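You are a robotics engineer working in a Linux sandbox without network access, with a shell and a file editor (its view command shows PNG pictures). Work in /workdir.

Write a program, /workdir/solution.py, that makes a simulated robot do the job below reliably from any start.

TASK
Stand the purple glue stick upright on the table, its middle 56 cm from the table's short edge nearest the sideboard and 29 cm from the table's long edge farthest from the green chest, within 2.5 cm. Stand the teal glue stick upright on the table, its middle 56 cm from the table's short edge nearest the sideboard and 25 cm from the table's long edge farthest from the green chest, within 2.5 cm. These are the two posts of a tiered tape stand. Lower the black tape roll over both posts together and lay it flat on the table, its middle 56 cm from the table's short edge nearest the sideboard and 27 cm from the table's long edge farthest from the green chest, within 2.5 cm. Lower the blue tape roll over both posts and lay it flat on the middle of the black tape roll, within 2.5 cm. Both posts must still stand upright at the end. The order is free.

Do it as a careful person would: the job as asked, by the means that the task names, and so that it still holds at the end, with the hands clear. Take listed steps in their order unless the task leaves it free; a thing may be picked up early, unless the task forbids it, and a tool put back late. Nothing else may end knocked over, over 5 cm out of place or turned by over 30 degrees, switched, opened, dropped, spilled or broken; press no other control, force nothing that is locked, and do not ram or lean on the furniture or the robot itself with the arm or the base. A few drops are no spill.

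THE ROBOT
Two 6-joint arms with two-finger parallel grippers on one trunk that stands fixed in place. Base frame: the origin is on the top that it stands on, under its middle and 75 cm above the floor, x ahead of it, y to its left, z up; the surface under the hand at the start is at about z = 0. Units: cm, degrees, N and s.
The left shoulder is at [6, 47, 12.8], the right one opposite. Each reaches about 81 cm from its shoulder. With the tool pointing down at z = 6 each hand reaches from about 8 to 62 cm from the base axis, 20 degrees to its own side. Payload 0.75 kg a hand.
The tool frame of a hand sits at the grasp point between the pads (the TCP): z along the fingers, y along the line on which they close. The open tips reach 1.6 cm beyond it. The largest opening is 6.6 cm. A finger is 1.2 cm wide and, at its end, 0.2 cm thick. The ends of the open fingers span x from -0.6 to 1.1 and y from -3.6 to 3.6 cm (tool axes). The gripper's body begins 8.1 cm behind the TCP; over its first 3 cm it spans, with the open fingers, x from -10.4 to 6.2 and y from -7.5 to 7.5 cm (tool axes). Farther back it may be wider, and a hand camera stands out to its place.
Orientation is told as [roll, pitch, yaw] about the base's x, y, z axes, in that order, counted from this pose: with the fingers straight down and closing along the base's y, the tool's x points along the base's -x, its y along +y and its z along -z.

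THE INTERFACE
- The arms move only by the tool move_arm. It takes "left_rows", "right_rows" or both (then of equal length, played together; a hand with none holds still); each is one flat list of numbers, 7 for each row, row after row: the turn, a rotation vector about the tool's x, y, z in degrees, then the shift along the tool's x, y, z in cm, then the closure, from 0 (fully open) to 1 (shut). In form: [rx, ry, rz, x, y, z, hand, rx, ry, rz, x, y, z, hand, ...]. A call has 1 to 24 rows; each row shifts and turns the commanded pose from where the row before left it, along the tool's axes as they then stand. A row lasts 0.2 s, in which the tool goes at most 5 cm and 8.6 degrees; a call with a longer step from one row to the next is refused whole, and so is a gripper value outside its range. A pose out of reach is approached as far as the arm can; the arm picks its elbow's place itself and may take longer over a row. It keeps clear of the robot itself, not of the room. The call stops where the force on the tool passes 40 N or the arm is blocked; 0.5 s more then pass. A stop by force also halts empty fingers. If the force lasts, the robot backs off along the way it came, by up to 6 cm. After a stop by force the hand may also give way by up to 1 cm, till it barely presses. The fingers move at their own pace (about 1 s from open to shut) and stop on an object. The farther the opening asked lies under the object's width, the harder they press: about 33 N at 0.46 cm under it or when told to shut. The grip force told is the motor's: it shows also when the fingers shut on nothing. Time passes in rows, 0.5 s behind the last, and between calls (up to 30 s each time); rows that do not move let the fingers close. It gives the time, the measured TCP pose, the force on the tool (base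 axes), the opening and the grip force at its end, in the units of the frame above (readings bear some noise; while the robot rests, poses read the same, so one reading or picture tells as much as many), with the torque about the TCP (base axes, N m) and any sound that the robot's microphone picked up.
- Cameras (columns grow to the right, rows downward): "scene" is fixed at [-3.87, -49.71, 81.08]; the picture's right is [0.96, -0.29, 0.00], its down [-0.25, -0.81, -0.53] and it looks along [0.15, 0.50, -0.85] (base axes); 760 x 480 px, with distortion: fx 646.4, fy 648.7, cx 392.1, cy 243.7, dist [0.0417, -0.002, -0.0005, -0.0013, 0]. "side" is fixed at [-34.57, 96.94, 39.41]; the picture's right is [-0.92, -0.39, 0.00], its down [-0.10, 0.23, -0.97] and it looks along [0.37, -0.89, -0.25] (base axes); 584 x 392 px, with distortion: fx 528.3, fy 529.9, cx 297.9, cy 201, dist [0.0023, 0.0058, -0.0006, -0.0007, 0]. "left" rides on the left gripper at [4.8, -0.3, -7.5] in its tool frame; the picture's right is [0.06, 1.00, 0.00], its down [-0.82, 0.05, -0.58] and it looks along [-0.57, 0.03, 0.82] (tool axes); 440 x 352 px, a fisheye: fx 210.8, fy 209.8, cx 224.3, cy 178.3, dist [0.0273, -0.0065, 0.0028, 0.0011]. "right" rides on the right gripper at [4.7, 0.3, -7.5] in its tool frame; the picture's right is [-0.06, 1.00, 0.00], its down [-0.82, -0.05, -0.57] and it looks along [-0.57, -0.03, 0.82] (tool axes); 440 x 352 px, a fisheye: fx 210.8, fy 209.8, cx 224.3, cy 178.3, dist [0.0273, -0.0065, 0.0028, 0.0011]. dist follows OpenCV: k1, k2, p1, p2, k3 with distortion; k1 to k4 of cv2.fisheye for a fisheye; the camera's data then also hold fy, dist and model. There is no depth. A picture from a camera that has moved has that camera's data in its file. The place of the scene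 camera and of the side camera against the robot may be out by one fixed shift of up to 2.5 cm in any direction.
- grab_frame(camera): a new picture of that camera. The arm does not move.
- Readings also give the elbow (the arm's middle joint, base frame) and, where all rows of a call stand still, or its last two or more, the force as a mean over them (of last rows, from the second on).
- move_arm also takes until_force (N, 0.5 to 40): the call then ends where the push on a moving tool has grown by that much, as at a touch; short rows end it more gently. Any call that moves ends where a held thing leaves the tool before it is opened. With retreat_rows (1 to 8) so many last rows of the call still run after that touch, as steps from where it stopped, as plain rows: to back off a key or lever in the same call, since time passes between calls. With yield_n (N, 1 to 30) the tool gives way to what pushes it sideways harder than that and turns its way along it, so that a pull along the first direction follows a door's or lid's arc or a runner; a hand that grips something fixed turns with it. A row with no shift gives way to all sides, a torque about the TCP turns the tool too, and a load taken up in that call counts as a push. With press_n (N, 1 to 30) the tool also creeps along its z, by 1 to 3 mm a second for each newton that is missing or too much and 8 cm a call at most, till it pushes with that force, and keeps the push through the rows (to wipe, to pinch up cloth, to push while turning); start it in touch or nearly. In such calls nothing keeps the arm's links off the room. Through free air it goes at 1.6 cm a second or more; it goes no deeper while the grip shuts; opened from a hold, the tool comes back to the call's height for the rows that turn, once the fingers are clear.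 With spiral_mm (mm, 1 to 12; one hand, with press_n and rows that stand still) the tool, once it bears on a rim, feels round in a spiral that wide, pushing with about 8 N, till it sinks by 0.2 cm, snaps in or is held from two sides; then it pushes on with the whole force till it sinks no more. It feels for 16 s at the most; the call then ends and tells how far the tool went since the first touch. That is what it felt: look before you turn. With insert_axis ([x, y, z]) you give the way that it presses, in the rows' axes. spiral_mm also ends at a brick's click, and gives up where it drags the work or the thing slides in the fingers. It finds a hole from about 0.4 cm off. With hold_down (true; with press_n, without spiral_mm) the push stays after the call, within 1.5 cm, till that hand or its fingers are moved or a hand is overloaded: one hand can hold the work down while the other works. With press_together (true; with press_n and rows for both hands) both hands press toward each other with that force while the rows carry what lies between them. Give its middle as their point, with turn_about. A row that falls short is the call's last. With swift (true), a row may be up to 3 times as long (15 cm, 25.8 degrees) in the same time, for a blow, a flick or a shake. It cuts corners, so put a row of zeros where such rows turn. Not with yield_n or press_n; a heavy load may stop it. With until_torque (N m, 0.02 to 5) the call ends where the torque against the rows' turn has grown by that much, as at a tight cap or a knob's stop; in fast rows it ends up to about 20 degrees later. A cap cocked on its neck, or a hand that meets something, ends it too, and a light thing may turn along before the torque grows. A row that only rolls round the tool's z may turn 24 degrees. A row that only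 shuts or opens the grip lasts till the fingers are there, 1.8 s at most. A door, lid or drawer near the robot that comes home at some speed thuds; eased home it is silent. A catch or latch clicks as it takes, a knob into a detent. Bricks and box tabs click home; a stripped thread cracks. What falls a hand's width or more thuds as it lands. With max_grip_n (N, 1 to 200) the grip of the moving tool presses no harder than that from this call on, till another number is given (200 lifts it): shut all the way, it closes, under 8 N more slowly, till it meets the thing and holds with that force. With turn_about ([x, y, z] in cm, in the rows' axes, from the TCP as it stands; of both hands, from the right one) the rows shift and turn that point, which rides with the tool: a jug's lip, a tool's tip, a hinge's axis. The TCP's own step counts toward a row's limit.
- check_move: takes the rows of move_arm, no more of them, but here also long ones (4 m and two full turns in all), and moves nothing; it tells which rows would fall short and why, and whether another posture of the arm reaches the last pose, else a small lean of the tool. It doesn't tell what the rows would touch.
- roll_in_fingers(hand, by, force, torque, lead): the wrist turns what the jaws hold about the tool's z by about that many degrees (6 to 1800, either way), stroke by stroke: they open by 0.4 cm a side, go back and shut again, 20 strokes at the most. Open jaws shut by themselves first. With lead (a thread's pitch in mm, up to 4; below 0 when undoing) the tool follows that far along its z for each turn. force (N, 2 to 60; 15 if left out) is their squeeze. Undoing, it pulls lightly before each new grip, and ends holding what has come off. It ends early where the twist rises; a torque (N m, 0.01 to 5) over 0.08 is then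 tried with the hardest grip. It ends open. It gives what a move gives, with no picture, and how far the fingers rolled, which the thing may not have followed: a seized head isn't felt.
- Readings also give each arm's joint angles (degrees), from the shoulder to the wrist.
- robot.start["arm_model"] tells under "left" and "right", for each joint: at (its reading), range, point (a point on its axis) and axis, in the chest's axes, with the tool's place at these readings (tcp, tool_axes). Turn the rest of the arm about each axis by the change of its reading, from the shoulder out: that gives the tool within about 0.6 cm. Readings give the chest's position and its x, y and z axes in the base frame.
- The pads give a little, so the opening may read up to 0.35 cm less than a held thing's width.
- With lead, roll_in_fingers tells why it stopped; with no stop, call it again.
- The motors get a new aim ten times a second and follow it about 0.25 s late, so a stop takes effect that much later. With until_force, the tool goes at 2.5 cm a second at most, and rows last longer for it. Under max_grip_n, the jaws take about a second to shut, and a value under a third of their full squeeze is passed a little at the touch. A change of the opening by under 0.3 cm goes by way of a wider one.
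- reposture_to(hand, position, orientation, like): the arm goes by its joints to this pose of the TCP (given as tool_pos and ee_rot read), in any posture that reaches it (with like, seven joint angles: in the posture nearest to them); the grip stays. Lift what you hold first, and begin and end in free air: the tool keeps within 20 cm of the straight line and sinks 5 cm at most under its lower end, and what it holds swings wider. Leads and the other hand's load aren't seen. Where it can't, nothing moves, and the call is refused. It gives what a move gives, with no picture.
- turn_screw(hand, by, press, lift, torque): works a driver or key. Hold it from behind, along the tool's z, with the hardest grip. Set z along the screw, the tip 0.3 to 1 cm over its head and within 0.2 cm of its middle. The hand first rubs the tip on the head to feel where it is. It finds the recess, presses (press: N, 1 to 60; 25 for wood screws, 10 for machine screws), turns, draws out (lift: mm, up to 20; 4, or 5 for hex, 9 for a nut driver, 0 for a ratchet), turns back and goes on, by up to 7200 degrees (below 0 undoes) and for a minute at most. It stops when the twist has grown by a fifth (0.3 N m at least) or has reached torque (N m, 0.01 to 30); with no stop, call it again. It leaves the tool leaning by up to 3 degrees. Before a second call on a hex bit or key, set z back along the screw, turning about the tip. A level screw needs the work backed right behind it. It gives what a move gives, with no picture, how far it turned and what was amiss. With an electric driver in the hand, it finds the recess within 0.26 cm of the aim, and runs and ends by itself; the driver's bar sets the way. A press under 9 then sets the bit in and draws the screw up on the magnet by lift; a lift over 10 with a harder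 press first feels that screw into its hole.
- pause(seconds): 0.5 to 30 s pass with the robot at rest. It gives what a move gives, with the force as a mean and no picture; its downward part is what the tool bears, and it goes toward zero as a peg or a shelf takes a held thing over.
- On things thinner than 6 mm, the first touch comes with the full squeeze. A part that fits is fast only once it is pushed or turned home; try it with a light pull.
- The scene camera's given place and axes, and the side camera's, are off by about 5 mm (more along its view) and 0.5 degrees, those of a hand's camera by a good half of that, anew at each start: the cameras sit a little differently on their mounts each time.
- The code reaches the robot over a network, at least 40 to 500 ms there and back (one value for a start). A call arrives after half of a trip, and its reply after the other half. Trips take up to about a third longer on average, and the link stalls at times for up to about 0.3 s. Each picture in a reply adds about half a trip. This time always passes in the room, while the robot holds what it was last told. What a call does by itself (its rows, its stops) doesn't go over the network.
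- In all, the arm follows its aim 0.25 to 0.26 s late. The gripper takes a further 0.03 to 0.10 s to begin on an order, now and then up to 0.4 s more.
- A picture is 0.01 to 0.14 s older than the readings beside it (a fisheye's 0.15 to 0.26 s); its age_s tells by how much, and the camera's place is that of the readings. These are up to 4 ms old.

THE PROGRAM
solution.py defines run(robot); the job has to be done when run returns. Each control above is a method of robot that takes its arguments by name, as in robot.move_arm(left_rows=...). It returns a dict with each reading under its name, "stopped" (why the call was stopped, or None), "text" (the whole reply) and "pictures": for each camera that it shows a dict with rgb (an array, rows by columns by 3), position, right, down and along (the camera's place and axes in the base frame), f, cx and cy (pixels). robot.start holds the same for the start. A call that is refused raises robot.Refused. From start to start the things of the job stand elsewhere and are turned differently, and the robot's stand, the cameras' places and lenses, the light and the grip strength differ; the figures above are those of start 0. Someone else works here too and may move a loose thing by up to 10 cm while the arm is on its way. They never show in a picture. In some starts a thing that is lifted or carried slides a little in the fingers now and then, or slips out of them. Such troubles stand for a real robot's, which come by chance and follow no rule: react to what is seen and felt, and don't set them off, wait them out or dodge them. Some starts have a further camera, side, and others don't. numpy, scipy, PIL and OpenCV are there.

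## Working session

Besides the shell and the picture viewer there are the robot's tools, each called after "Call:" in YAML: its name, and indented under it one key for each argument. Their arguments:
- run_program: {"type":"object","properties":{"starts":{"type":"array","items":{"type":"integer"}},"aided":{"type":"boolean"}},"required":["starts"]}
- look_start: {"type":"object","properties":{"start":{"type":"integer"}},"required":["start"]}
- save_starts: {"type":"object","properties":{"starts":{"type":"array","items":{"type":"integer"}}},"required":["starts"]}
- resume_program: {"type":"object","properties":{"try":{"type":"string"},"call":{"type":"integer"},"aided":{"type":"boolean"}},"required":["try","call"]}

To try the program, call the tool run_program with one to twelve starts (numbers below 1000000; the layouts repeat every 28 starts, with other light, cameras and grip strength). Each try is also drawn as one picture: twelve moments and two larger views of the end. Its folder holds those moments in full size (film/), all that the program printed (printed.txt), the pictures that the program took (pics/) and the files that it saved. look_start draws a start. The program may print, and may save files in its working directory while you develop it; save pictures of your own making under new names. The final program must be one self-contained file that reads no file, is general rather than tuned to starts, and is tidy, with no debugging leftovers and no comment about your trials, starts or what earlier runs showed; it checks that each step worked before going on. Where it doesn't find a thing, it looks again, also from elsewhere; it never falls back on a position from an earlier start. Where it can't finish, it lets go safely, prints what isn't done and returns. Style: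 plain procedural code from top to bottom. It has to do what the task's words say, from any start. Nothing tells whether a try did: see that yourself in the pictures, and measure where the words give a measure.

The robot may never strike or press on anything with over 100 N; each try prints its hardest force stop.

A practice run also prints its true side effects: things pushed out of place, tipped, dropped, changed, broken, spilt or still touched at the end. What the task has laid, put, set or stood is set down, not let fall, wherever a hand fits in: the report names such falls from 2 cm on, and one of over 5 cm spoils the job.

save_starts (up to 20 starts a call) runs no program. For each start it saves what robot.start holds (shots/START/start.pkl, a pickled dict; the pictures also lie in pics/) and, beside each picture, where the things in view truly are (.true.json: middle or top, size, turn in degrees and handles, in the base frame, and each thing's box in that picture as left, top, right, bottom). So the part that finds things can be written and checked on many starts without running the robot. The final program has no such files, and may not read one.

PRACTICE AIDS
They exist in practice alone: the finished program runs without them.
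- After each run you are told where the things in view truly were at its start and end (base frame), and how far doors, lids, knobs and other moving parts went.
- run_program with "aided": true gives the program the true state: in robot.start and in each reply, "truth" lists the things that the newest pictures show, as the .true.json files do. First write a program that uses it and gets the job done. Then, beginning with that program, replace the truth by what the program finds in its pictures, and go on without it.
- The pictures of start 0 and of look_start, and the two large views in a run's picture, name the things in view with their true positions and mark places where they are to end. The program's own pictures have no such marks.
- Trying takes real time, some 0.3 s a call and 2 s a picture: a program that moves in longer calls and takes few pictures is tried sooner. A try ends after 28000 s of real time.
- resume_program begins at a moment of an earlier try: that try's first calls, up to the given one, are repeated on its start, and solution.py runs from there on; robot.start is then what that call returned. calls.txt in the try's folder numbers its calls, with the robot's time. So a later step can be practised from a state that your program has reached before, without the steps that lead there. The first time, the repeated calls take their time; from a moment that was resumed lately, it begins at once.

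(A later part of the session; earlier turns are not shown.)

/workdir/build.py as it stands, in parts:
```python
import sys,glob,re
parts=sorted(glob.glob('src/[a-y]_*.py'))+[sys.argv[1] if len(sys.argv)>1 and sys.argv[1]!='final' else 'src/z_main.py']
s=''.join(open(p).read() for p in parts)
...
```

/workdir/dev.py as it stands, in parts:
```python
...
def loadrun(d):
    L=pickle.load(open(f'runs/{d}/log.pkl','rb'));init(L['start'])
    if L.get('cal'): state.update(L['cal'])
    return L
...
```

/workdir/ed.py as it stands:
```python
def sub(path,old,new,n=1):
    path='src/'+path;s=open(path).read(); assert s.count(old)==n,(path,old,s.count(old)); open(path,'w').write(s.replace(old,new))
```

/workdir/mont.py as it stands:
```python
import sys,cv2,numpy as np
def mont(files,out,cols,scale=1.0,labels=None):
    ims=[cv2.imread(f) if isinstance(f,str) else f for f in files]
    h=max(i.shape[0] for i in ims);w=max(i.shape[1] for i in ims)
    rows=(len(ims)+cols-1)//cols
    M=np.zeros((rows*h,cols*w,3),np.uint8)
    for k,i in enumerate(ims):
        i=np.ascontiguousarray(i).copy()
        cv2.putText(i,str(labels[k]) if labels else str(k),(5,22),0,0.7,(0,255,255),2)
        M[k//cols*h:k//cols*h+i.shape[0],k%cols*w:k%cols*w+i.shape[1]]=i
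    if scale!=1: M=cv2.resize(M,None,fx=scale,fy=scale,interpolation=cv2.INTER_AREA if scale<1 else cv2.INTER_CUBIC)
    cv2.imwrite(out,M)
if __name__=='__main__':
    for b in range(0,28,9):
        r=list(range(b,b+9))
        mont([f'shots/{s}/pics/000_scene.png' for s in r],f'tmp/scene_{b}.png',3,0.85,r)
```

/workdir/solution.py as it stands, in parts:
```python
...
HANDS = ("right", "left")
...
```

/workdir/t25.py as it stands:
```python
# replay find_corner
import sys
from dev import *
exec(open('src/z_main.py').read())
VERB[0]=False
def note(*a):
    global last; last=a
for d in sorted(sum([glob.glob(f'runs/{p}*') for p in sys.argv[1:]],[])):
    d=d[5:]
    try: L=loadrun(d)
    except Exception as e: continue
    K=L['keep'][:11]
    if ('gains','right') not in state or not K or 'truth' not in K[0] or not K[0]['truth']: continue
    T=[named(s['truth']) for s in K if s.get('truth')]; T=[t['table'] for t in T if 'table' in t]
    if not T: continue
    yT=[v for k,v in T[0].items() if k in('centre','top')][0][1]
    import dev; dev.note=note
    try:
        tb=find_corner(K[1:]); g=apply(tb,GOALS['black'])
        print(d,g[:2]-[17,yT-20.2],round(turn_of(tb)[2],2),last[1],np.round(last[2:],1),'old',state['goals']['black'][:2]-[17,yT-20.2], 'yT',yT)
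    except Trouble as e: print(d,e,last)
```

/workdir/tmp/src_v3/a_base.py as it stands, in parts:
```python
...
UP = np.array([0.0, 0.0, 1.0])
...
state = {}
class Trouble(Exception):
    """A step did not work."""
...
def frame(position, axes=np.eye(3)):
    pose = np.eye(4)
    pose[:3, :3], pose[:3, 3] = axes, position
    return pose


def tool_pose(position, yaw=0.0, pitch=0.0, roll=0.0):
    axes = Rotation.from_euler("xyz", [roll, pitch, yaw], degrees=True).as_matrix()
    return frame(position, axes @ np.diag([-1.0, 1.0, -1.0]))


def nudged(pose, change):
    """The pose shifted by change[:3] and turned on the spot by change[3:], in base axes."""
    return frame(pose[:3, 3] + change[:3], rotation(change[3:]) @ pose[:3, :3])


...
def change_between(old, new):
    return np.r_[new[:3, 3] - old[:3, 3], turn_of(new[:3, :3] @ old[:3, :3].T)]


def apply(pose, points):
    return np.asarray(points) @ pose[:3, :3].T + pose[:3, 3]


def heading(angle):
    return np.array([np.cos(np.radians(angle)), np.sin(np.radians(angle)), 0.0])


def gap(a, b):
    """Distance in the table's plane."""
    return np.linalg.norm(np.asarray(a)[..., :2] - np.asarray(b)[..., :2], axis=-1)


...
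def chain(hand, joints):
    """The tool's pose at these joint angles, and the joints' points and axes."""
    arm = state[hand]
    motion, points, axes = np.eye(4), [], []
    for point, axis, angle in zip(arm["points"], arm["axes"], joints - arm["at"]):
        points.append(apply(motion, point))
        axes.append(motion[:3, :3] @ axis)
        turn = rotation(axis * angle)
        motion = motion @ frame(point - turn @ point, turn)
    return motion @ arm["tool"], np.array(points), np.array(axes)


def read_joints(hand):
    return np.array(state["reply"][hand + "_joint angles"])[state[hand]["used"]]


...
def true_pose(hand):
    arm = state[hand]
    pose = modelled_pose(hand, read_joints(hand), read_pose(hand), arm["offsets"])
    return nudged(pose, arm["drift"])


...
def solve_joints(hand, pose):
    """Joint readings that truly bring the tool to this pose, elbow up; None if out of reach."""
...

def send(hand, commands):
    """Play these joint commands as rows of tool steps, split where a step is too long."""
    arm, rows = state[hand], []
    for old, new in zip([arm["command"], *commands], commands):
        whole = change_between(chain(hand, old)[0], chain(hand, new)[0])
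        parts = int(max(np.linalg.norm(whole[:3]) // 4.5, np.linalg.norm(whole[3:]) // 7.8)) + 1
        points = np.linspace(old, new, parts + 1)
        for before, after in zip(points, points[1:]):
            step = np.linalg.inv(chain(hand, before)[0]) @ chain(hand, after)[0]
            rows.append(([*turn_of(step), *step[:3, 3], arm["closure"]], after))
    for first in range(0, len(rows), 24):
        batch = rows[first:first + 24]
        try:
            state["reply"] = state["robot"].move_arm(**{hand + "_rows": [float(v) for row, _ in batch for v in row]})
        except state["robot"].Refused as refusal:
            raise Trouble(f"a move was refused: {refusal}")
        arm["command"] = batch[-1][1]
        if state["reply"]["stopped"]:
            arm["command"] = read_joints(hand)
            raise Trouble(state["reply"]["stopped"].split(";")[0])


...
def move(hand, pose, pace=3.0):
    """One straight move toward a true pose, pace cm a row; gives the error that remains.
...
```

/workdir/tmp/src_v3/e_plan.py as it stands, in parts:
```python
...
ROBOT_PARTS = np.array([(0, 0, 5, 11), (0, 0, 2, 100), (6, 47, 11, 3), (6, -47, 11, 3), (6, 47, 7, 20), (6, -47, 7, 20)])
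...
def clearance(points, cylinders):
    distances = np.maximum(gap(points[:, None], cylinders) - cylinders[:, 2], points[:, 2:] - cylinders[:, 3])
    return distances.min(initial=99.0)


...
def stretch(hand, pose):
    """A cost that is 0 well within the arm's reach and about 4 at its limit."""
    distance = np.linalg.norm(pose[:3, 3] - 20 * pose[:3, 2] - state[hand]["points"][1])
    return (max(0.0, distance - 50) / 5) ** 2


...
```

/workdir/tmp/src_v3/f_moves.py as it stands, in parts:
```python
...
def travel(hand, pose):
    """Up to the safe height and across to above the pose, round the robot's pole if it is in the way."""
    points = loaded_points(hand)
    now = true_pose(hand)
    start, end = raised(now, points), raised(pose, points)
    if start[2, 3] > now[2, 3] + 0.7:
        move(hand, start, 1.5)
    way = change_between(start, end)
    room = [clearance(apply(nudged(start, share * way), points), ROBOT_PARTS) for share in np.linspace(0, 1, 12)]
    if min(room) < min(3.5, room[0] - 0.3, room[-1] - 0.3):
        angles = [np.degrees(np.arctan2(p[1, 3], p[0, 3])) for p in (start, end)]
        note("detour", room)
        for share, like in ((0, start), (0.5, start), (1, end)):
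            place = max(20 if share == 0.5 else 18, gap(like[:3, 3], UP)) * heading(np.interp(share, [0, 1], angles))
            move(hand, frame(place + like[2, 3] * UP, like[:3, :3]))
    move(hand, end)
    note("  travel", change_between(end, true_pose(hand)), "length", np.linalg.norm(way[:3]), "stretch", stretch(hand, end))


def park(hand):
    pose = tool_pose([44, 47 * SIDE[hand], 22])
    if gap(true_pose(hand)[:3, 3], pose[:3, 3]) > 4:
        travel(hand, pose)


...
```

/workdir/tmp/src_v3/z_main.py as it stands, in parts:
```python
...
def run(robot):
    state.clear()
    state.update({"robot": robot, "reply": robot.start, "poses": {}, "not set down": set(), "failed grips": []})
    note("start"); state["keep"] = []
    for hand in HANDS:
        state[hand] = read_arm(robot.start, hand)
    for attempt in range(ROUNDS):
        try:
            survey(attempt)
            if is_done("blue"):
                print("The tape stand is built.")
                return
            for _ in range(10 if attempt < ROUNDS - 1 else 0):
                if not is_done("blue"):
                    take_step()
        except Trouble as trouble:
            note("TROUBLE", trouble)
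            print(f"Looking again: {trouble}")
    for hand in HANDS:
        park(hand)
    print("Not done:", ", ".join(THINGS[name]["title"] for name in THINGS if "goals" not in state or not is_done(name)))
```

```bash
cd /workdir; grep -n "detour\|TROUBLE\|plan\|====" runs/014_start18/notes.txt | cut -c1-260; n=$(grep -n "can't reach" runs/014_start18/notes.txt | head -1 | cut -d: -f1); sed -n "$((n-45)),$((n))p" runs/014_start18/notes.txt | cut -c1-200; grep -c detour runs/*/notes.txt | grep -v ":0"
```

```text
43:[33 t=53.4] ==== step purple [18.97 -1.71  0.  ]
44:[33 t=53.4] plan purple right cost 0. grip [24.37 -7.06  7.9 ] [-0. -0.  0.] end [19.17 -1.71  7.9 ] [0. 0. 0.] axis [0. 0. 1.]
92:[71 t=128.5] ==== step teal [16.02 -1.67  0.  ]
93:[71 t=128.5] plan teal left cost 0.16 grip [13.33  6.7   7.9 ] [-0.  0.  0.] end [16.22 -1.67  7.9 ] [0. 0. 0.] axis [0. 0. 1.]
143:[111 t=180.9] ==== step black [17.55 -0.45  0.  ]
144:[111 t=180.9] plan black right cost 0.56 grip [  4.15 -16.76   3.5 ] [-0.  0.  0.] end [17.75  4.32  3.5 ] [0. 0. 0.] axis [0. 0. 1.]
159:[124 t=203.4] TROUBLE the black tape roll isn't where it was
191:[151 t=257.3] ==== step black [17.65 -0.44  0.  ]
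192:[151 t=257.3] plan black right cost 1.89 grip [  3.68 -15.97   3.5 ] [  -0.    0. -105.] end [17.85  4.34  3.5 ] [0. 0. 0.] axis [0. 0. 1.]
217:[172 t=297.0] detour [np.float64(3.6533421745668235), np.float64(2.6339189583866363), np.float64(1.7286071813880755), np.float64(1.1571983526961809), np.float64(1.1412918455726313), np.float64(1.124174001144148), np.float64(1.1058775696456102), np.float64(
236:[192 t=320.7] TROUBLE the right hand can't reach [ 17.1 -10.4  15.5]
266:[220 t=380.8] ==== step black [17.64 -0.43  0.  ]
267:[220 t=380.8] plan black right cost 2.07 grip [  2.31 -18.15   3.5 ] [  -0.   -0. -135.] end [17.84  4.35  3.5 ] [0. 0. 0.] axis [0. 0. 1.]
293:[242 t=419.8] detour [np.float64(3.759693911155784), np.float64(2.5929399949538077), np.float64(1.2972828530936908), np.float64(1.0965607794575956), np.float64(1.0887926100961067), np.float64(1.079479751615498), np.float64(1.0687042592751137), np.float64(1
330:[271 t=457.9] ==== step blue [17.65 -0.5   4.8 ]
331:[271 t=457.9] plan blue left cost 0. grip [12.33 23.66  2.1 ] [0. 0. 0.] end [17.85  4.2   6.9 ] [-0. -0.  0.] axis [0. 0. 1.]
370:[300 t=498.4] TROUBLE dropped on purpose
406:[326 t=550.5] ==== step purple [18.97 -1.71  0.  ]
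407:[326 t=550.5] plan blue right cost 8.6 grip [22.49 -5.94  6.37] [ 62.94  -0.36 153.72] end [ 18.59 -23.49   2.1 ] [  0.   0. 165.] axis [0. 0. 1.]
458:[368 t=613.8] ==== step purple [18.97 -1.71  0.  ]
459:[368 t=613.8] plan black left cost 4.9 grip [20.15  3.46  3.5 ] [  0.   0. -30.] end [18.36 18.64  3.5 ] [  0.   0. -30.] axis [0. 0. 1.]
514:[413 t=674.1] ==== step purple [18.97 -1.71  0.  ]
515:[413 t=674.1] plan teal right cost 0.17 grip [15.4  -1.54  7.9 ] [ -0.   0. -15.] end [  9.69 -10.65   7.9 ] [  0.  -0. -15.] axis [0. 0. 1.]
565:[453 t=725.8] ==== step purple [18.97 -1.71  0.  ]
566:[453 t=725.8] plan purple right cost 0.3 grip [22.23 -1.16  7.  ] [-2.99  6.76  0.  ] end [19.17 -1.71  7.9 ] [0. 0. 0.] axis [0. 0. 1.]
571:[458 t=732.5] TROUBLE the purple glue stick isn't where it was
605:[485 t=785.1] ==== step purple [18.97 -1.71  0.  ]
606:[485 t=785.1] plan purple right cost 2.28 grip [30.01 -0.91  2.1 ] [  6.83 -44.65  16.48] end [32.03 -0.72  7.57] [  51.48   22.59 -124.29] axis [0. 0. 1.]
607:[485 t=785.1] plan purple right cost 2.01 grip [21.04 -1.93  2.12] [  4.82  19.61 -27.33] end [33.86  0.29  2.12] [  28.27    4.32 -160.35] axis [-0.95 -0.3   0.  ]
654:[527 t=860.4] ==== step purple [18.97 -1.71  0.  ]
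655:[527 t=860.4] plan purple left cost 2.1 grip [29.9  -0.53  2.18] [  5.29 -34.73  16.76] end [29.81 -5.77  7.41] [-64.67  25.28 124.24] axis [0. 0. 1.]
703:[571 t=925.9] ==== step purple [18.97 -1.71  0.  ]
704:[571 t=925.9] plan purple right cost 0. grip [30.74 -6.43  7.9 ] [ 0. -0.  0.] end [19.17 -1.71  7.9 ] [-0.  0.  0.] axis [0. 0. 1.]
752:[611 t=981.1] ==== step teal [16.06 -1.66  0.  ]
753:[611 t=981.1] plan teal right cost 0.5 grip [  9.59 -10.68   7.9 ] [ -0.  -0. -30.] end [16.26 -1.66  7.9 ] [0. 0. 0.] axis [0. 0. 1.]
802:[650 t=1026.4] ==== step black [17.59 -0.49  0.  ]
803:[650 t=1026.4] plan black left cost 0. grip [15.88 19.32  3.5 ] [-0.  0.  0.] end [17.79  4.28  3.5 ] [ 0. -0.  0.] axis [0. 0. 1.]
866:[697 t=1085.4] ==== step blue [17.62 -0.52  4.8 ]
867:[697 t=1085.4] plan blue right cost 0.77 grip [ 20.25 -14.09   2.1 ] [-0. -0.  0.] end [17.82  4.18  6.9 ] [0. 0. 0.] axis [0. 0. 1.]
[151 t=257.3] ==== step black [17.65 -0.44  0.  ]
[151 t=257.3] plan black right cost 1.89 grip [  3.68 -15.97   3.5 ] [  -0.    0. -105.] end [17.85  4.34  3.5 ] [0. 0. 0.] axis [0. 0. 1.]
[154 t=278.0]   travel [ 0.16 -0.01 -0.12 -0.42 -1.76 -0.03] length 51.61 stretch 0.
[156 t=279.0] look 40 right 72 drift [ 0.    0.    0.02 -0.01  0.1  -0.02] at [  3.74 -15.93  11.48]
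[156 t=279.0] confirm black [ -0.95 -14.48   0.  ] moved 0.09 q 0.88
[157 t=280.8]   creep 9.99 [0.01 0.05 0.08 0.11 0.22 0.11] [-1.0, 2.9, 7.5]
[158 t=282.0]   creep 8.49 [-0.02 -0.04 -0.03  0.15  0.02  0.19] [1.2, 2.3, 6.4]
[159 t=283.2]   creep 7. [-0.02  0.03  0.02 -0.09 -0.03  0.03] [0.3, 3.6, 7.8]
[160 t=283.2] look 41 right 33 drift [-0.02  0.03  0.01 -0.03  0.26 -0.13] at [  3.57 -15.85   7.01]
[160 t=283.2] confirm black [ -0.94 -14.46   0.  ] moved 0.02 q 0.89
[161 t=285.0]   creep 5.84 [-0.01  0.01 -0.08 -0.04  0.1  -0.15] [0.0, 2.5, 7.3]
[162 t=286.2]   creep 4.67 [-0.05 -0.07  0.07 -0.13 -0.2  -0.13] [0.9, 3.3, 5.3]
[163 t=287.4]   creep 3.5 [-0.02  0.09  0.06  0.17 -0.09 -0.01] [-1.1, 3.8, 6.2]
[164 t=287.4] look 42 right 16 drift [-0.03  0.03  0.01 -0.04  0.29 -0.36] at [  3.59 -15.8    3.56]
[164 t=287.4] confirm black [ -0.95 -14.39   0.  ] moved 0.07 q 0.87
[166 t=289.4]     truth ('d', -1.6, -14.2, 2.4, 0)
[166 t=289.4] look 43 right 18 drift [-0.02  0.02  0.01 -0.06  0.3  -0.3 ] at [  3.61 -15.85   3.49]
[166 t=289.4] held black [ 0.27 -4.68  3.33] [-0.  0. -1.] world [ -0.83 -14.37   0.16] [-0. -0.  1.] q 0.91 opening 1.9
[167 t=291.5]   creep 5.86 [-0.01 -0.07 -0.15 -0.57 -0.01 -0.13] [0.2, -1.6, -11.7]
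[168 t=292.9]   creep 8.23 [-0.07 -0.04 -0.03  0.12  0.09 -0.27] [0.7, -0.8, -12.1]
[169 t=294.2]   creep 10.61 [-0.09  0.02 -0.12  0.04  0.07  0.09] [0.4, 0.2, -11.0]
[170 t=295.6]   creep 12.98 [-0.1  -0.05  0.05 -0.23  0.1   0.41] [-0.6, -0.3, -11.7]
[171 t=297.0]   creep 15.35 [-0.05  0.04  0.12  0.1   0.14  0.35] [-0.5, -0.2, -12.0]
[172 t=297.0]     truth ('d', -1.6, -14.1, 14.4, 0)
[172 t=297.0] look 44 right 90 drift [ 0.1   0.05  0.02 -0.16  0.31 -0.1 ] at [  3.68 -15.78  15.47]
[172 t=297.0] held black [ 0.25 -4.7   3.26] [ 0.    0.01 -1.  ] world [ -0.82 -14.36  12.22] [0.01 0.   1.  ] q 0.96 opening 1.88
[172 t=297.0] detour [np.float64(3.6533421745668235), np.float64(2.6339189583866363), np.float64(1.7286071813880755), np.float64(1.1571983526961809), np.float64(1.1412918455726313), np.float64(1.12417
[174 t=299.7]   creep 14.63 [ 0.02  0.02  0.02  0.14  0.21 -0.05] [1.3, 2.5, 3.7]
[175 t=300.7]   creep 13.67 [ 0.05  0.09  0.02 -0.2  -0.28  0.06] [0.3, 2.2, 4.2]
[176 t=301.9]   creep 12.7 [-0.04 -0.03 -0.05 -0.08 -0.22 -0.22] [0.4, 3.1, 4.7]
[177 t=302.9]   creep 11.73 [-0.04 -0.04  0.01 -0.04  0.   -0.12] [-0.8, 2.2, 3.9]
[178 t=303.8]   creep 10.76 [-0.04 -0.02 -0.02 -0.    0.22 -0.04] [0.5, 2.4, 4.4]
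[179 t=304.9]   creep 9.79 [ 0.04  0.01  0.09 -0.01  0.25  0.15] [-0.6, 2.6, 3.9]
[180 t=306.0]   creep 8.82 [ 0.01 -0.02 -0.08  0.2  -0.1  -0.2 ] [0.7, 2.1, 3.9]
[181 t=307.0]   creep 7.85 [ 0.01  0.09  0.03 -0.11 -0.07 -0.22] [0.6, 3.4, 4.3]
[182 t=308.0]   creep 6.88 [ 0.04  0.02  0.01 -0.15 -0.11 -0.13] [-0.1, 1.9, 4.4]
[183 t=309.1]   creep 5.91 [-0.07  0.02 -0.14 -0.15 -0.04  0.09] [1.0, 2.8, 5.1]
[184 t=310.1]   creep 4.94 [-0.05 -0.04  0.06 -0.16  0.01  0.16] [-0.9, 3.4, 4.9]
[185 t=311.3]   creep 3.97 [-0.03  0.07  0.05 -0.06  0.06  0.05] [-1.0, 2.9, 3.8]
[186 t=312.5]   creep 3. [0.01 0.06 0.45 0.03 0.07 0.  ] [-0.9, -2.2, 23.0]
[188 t=315.1]   creep 5.18 [-0.13  0.02 -0.44  0.42 -0.18 -0.14] [0.9, -2.0, -9.6]
[189 t=316.5]   creep 7.29 [-0.12  0.09  0.    0.12  0.08  0.18] [0.2, -2.1, -9.3]
[190 t=318.0]   creep 9.4 [-0.08 -0.09 -0.05 -0.14  0.14  0.06] [-0.2, -1.2, -9.3]
[191 t=319.4]   creep 11.51 [-0.08 -0.07 -0.04 -0.23  0.05  0.03] [0.1, -0.7, -9.0]
[192 t=320.7]   creep 13.61 [ 0.03  0.05 -0.05  0.05 -0.12  0.22] [0.1, -0.7, -9.3]
[192 t=320.7] TROUBLE the right hand can't reach [ 17.1 -10.4  15.5]
runs/008_start0/notes.txt:1
runs/008_start14/notes.txt:5
runs/008_start3/notes.txt:1
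runs/008_start9/notes.txt:1
runs/009_start2/notes.txt:1
runs/009_start4/notes.txt:1
runs/009_start6/notes.txt:1
runs/009_start7/notes.txt:1
runs/009_start8/notes.txt:1
runs/010_start27/notes.txt:1
runs/010_start5/notes.txt:1
runs/010_start8/notes.txt:1
runs/011_start10/notes.txt:2
runs/011_start11/notes.txt:2
runs/012_start11/notes.txt:2
runs/012_start12/notes.txt:3
runs/014_start18/notes.txt:2
```

```bash
cd /workdir && python3 - <<'EOF'
from dev import *
L=loadrun('014_start18')
print(state['right']['range'],state['left']['range'])
for p,y in (((3.68,-15.97,15.5),-105),((17.1,-10.4,15.5),-105),((17.1,-10.4,15.5),-50)):
    print(solve_joints('right',tool_pose(p,y)))
EOF
grep -h detour -A1 runs/010*/notes.txt runs/011*/notes.txt | sed 's/np.float64//g' | cut -c1-330 | head -20
```

```text
[[-175.  175.]
 [-104.   70.]
 [   2.  178.]
 [-175.  175.]
 [-105.  126.]
 [-175.  175.]] [[-175.  175.]
 [-104.   70.]
 [   2.  178.]
 [-175.  175.]
 [-105.  126.]
 [-175.  175.]]
[  92.21   -7.47  112.85    3.27   78.   -161.78]
None
[ 71.03   5.52  97.38   3.32  80.49 122.03]
[354 t=460.9] detour [(8.741980356066817), (6.909273282640402), (5.344693695443322), (4.166740409664724), (3.0053560797698484), (2.5066110898663636), (2.2514947123552806), (2.6480492157267195), (3.3291093094252275), (4.4475487311440975), (5.983450653186278), (7.503764974326744)]
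[358 t=466.4]   travel [-0.07 -0.1  -0.17  0.49  0.13 -0.1 ] length 27.05 stretch 0.56
--
[133 t=183.0] detour [(6.695982701302244), (5.733748802968934), (4.882654090046984), (4.185104263582433), (3.673446550472791), (3.391462733834395), (3.3689316671950245), (3.615635968494084), (3.9212445481949576), (4.4806335980950855), (5.274634643383875), (6.266907579775275)]
[137 t=188.5]   travel [ 0.11  0.12 -0.34 -0.07 -0.09  0.36] length 19.72 stretch 2.19
--
[173 t=265.9] detour [(4.90703618550112), (4.248470123225578), (3.71917072597995), (3.336437913585902), (3.1312243362030294), (3.1262919602996977), (3.3346988724562667), (3.7565574651554954), (4.378873060537845), (5.185855124661813), (6.15402047470614), (7.264582595990666)]
[177 t=271.9]   travel [-0.13  0.05 -0.13 -0.41  0.03  0.33] length 18.78 stretch 2.35
--
[305 t=468.5] detour [(9.065093364885673), (7.548967015221425), (5.911225163045285), (4.514557837328824), (3.544257952609077), (3.2426677881033896), (3.711484870026009), (4.795293760968315), (5.985145346868653), (6.625125108433316), (6.9347101378904), (7.580448927263815)]
[309 t=475.1]   travel [-0.14 -0.04 -0.16 -0.56 -0.06 -0.14] length 22.68 stretch 0.48
--
[394 t=613.5] detour [(4.288428862363881), (3.486967498818755), (2.6228015018003497), (2.1563733073360254), (2.0843725899605277), (2.060381425933956), (2.5506798288921466), (3.2005330163249237), (4.025279774457008), (5.157074013418455), (6.505658358345645), (7.761736374351351)]
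[398 t=619.7]   travel [ 0.05 -0.16 -0.32  0.04  0.07  0.38] length 21.31 stretch 0.42
--
[880 t=1305.7] detour [(24.242458347560895), (20.724655891422472), (17.276847731801997), (13.936973628112884), (10.638834404395126), (7.48721122528632), (5.524222867737798), (4.759077195770502), (3.9941013355691055), (3.2292761609138587), (3.8909075298929565), (6.558261970038972)]
[884 t=1314.0]   travel [-0.23 -0.01 -0.07 -0.07 -0.19 -0.5 ] length 45.53 stretch 0.
--
[903 t=1331.8] detour [(6.267987530141298), (8.382760943528778), (7.0543610782177915), (5.376879720988134), (3.9367286889706), (2.9285684716363116), (2.3742407039922098), (2.5439387941803657), (2.9915271484078643), (4.228093310464647), (5.5354292568323284), (7.357546999642)]
[907 t=1337.8]   travel [ 0.12 -0.19  0.11  0.36 -0.12 -0.19] length 29.09 stretch 0.36
```

```bash
cd /workdir && python3 - <<'EOF'
from ed import sub
sub('a_base.py','''    arm = state[hand]
    joints, goal = read_joints(hand), solve_joints(hand, nudged(pose, -arm["drift"]))
    if goal is None:
        raise Trouble(f"the {hand} hand can't reach {np.round(pose[:3, 3], 1)}")
    start, end''','''    arm = state[hand]
    joints, goal = read_joints(hand), goal_joints(hand, pose)
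    start, end''')
sub('a_base.py','''def send(hand, commands):''','''def goal_joints(hand, pose):
    joints = solve_joints(hand, nudged(pose, -state[hand]["drift"]))
    if joints is None:
        raise Trouble(f"the {hand} hand can't reach {np.round(pose[:3, 3], 1)}")
    return joints


def send(hand, commands):''')
sub('f_moves.py','''    way = change_between(start, end)
    room = [clearance(apply(nudged(start, share * way), points), ROBOT_PARTS) for share in np.linspace(0, 1, 12)]
    if min(room) < min(3.5, room[0] - 0.3, room[-1] - 0.3):
        angles = [np.degrees(np.arctan2(p[1, 3], p[0, 3])) for p in (start, end)]
        note("detour", room)
        for share, like in ((0, start), (0.5, start), (1, end)):
            place = max(20 if share == 0.5 else 18, gap(like[:3, 3], UP)) * heading(np.interp(share, [0, 1], angles))
            move(hand, frame(place + like[2, 3] * UP, like[:3, :3]))
    move(hand, end)
    note("  travel", change_between(end, true_pose(hand)), "length", np.linalg.norm(way[:3]), "stretch", stretch(hand, end))
''','''    course = [frame(place, chain(hand, joints + state[hand]["offsets"])[0][:3, :3]) for place, joints in
              zip(np.linspace(start[:3, 3], end[:3, 3], 13), np.linspace(read_joints(hand), goal_joints(hand, end), 13))]
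    room = [clearance(apply(step, points), ROBOT_PARTS) for step in course]
    if min(room) < min(3.5, room[0] - 0.3, room[-1] - 0.3):
        note("detour", np.array(room))
        angles = np.linspace(*(np.degrees(np.arctan2(p[1, 3], p[0, 3])) for p in (start, end)), 13)
        for k in (0, 4, 8, 12):
            place = max(18, gap(course[k][:3, 3], UP)) * heading(angles[k]) + course[k][2, 3] * UP
            turned = [frame(place, course[j][:3, :3]) for j in sorted(range(13), key=lambda j: abs(j - k))]
            move(hand, next((via for via in turned if solve_joints(hand, nudged(via, -state[hand]["drift"])) is not None), end))
    move(hand, end)
    note("  travel", change_between(end, true_pose(hand)), "length", gap(start[:3, 3], end[:3, 3]), "stretch", stretch(hand, end))
''')
EOF
```

```text
(no output)
```

```bash
cd /workdir && python3 - <<'EOF'
from ed import sub
sub('f_moves.py','''is not None), end))''','''is not None), turned[0]))''')
sub('z_main.py','''        except Trouble as trouble:
            note("TROUBLE", trouble)
            print(f"Looking again: {trouble}")
    for hand in HANDS:
        park(hand)
''','''        except (Trouble, ValueError) as trouble:
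            note("TROUBLE", trouble)
            print(f"Looking again: {trouble}")
    for hand in HANDS:
        try:
            park(hand)
        except Trouble as trouble:
            print(f"The {hand} hand stays where it is: {trouble}")
''')
EOF
python3 build.py && python3 -m py_compile solution.py
```

```text
(no output)
```

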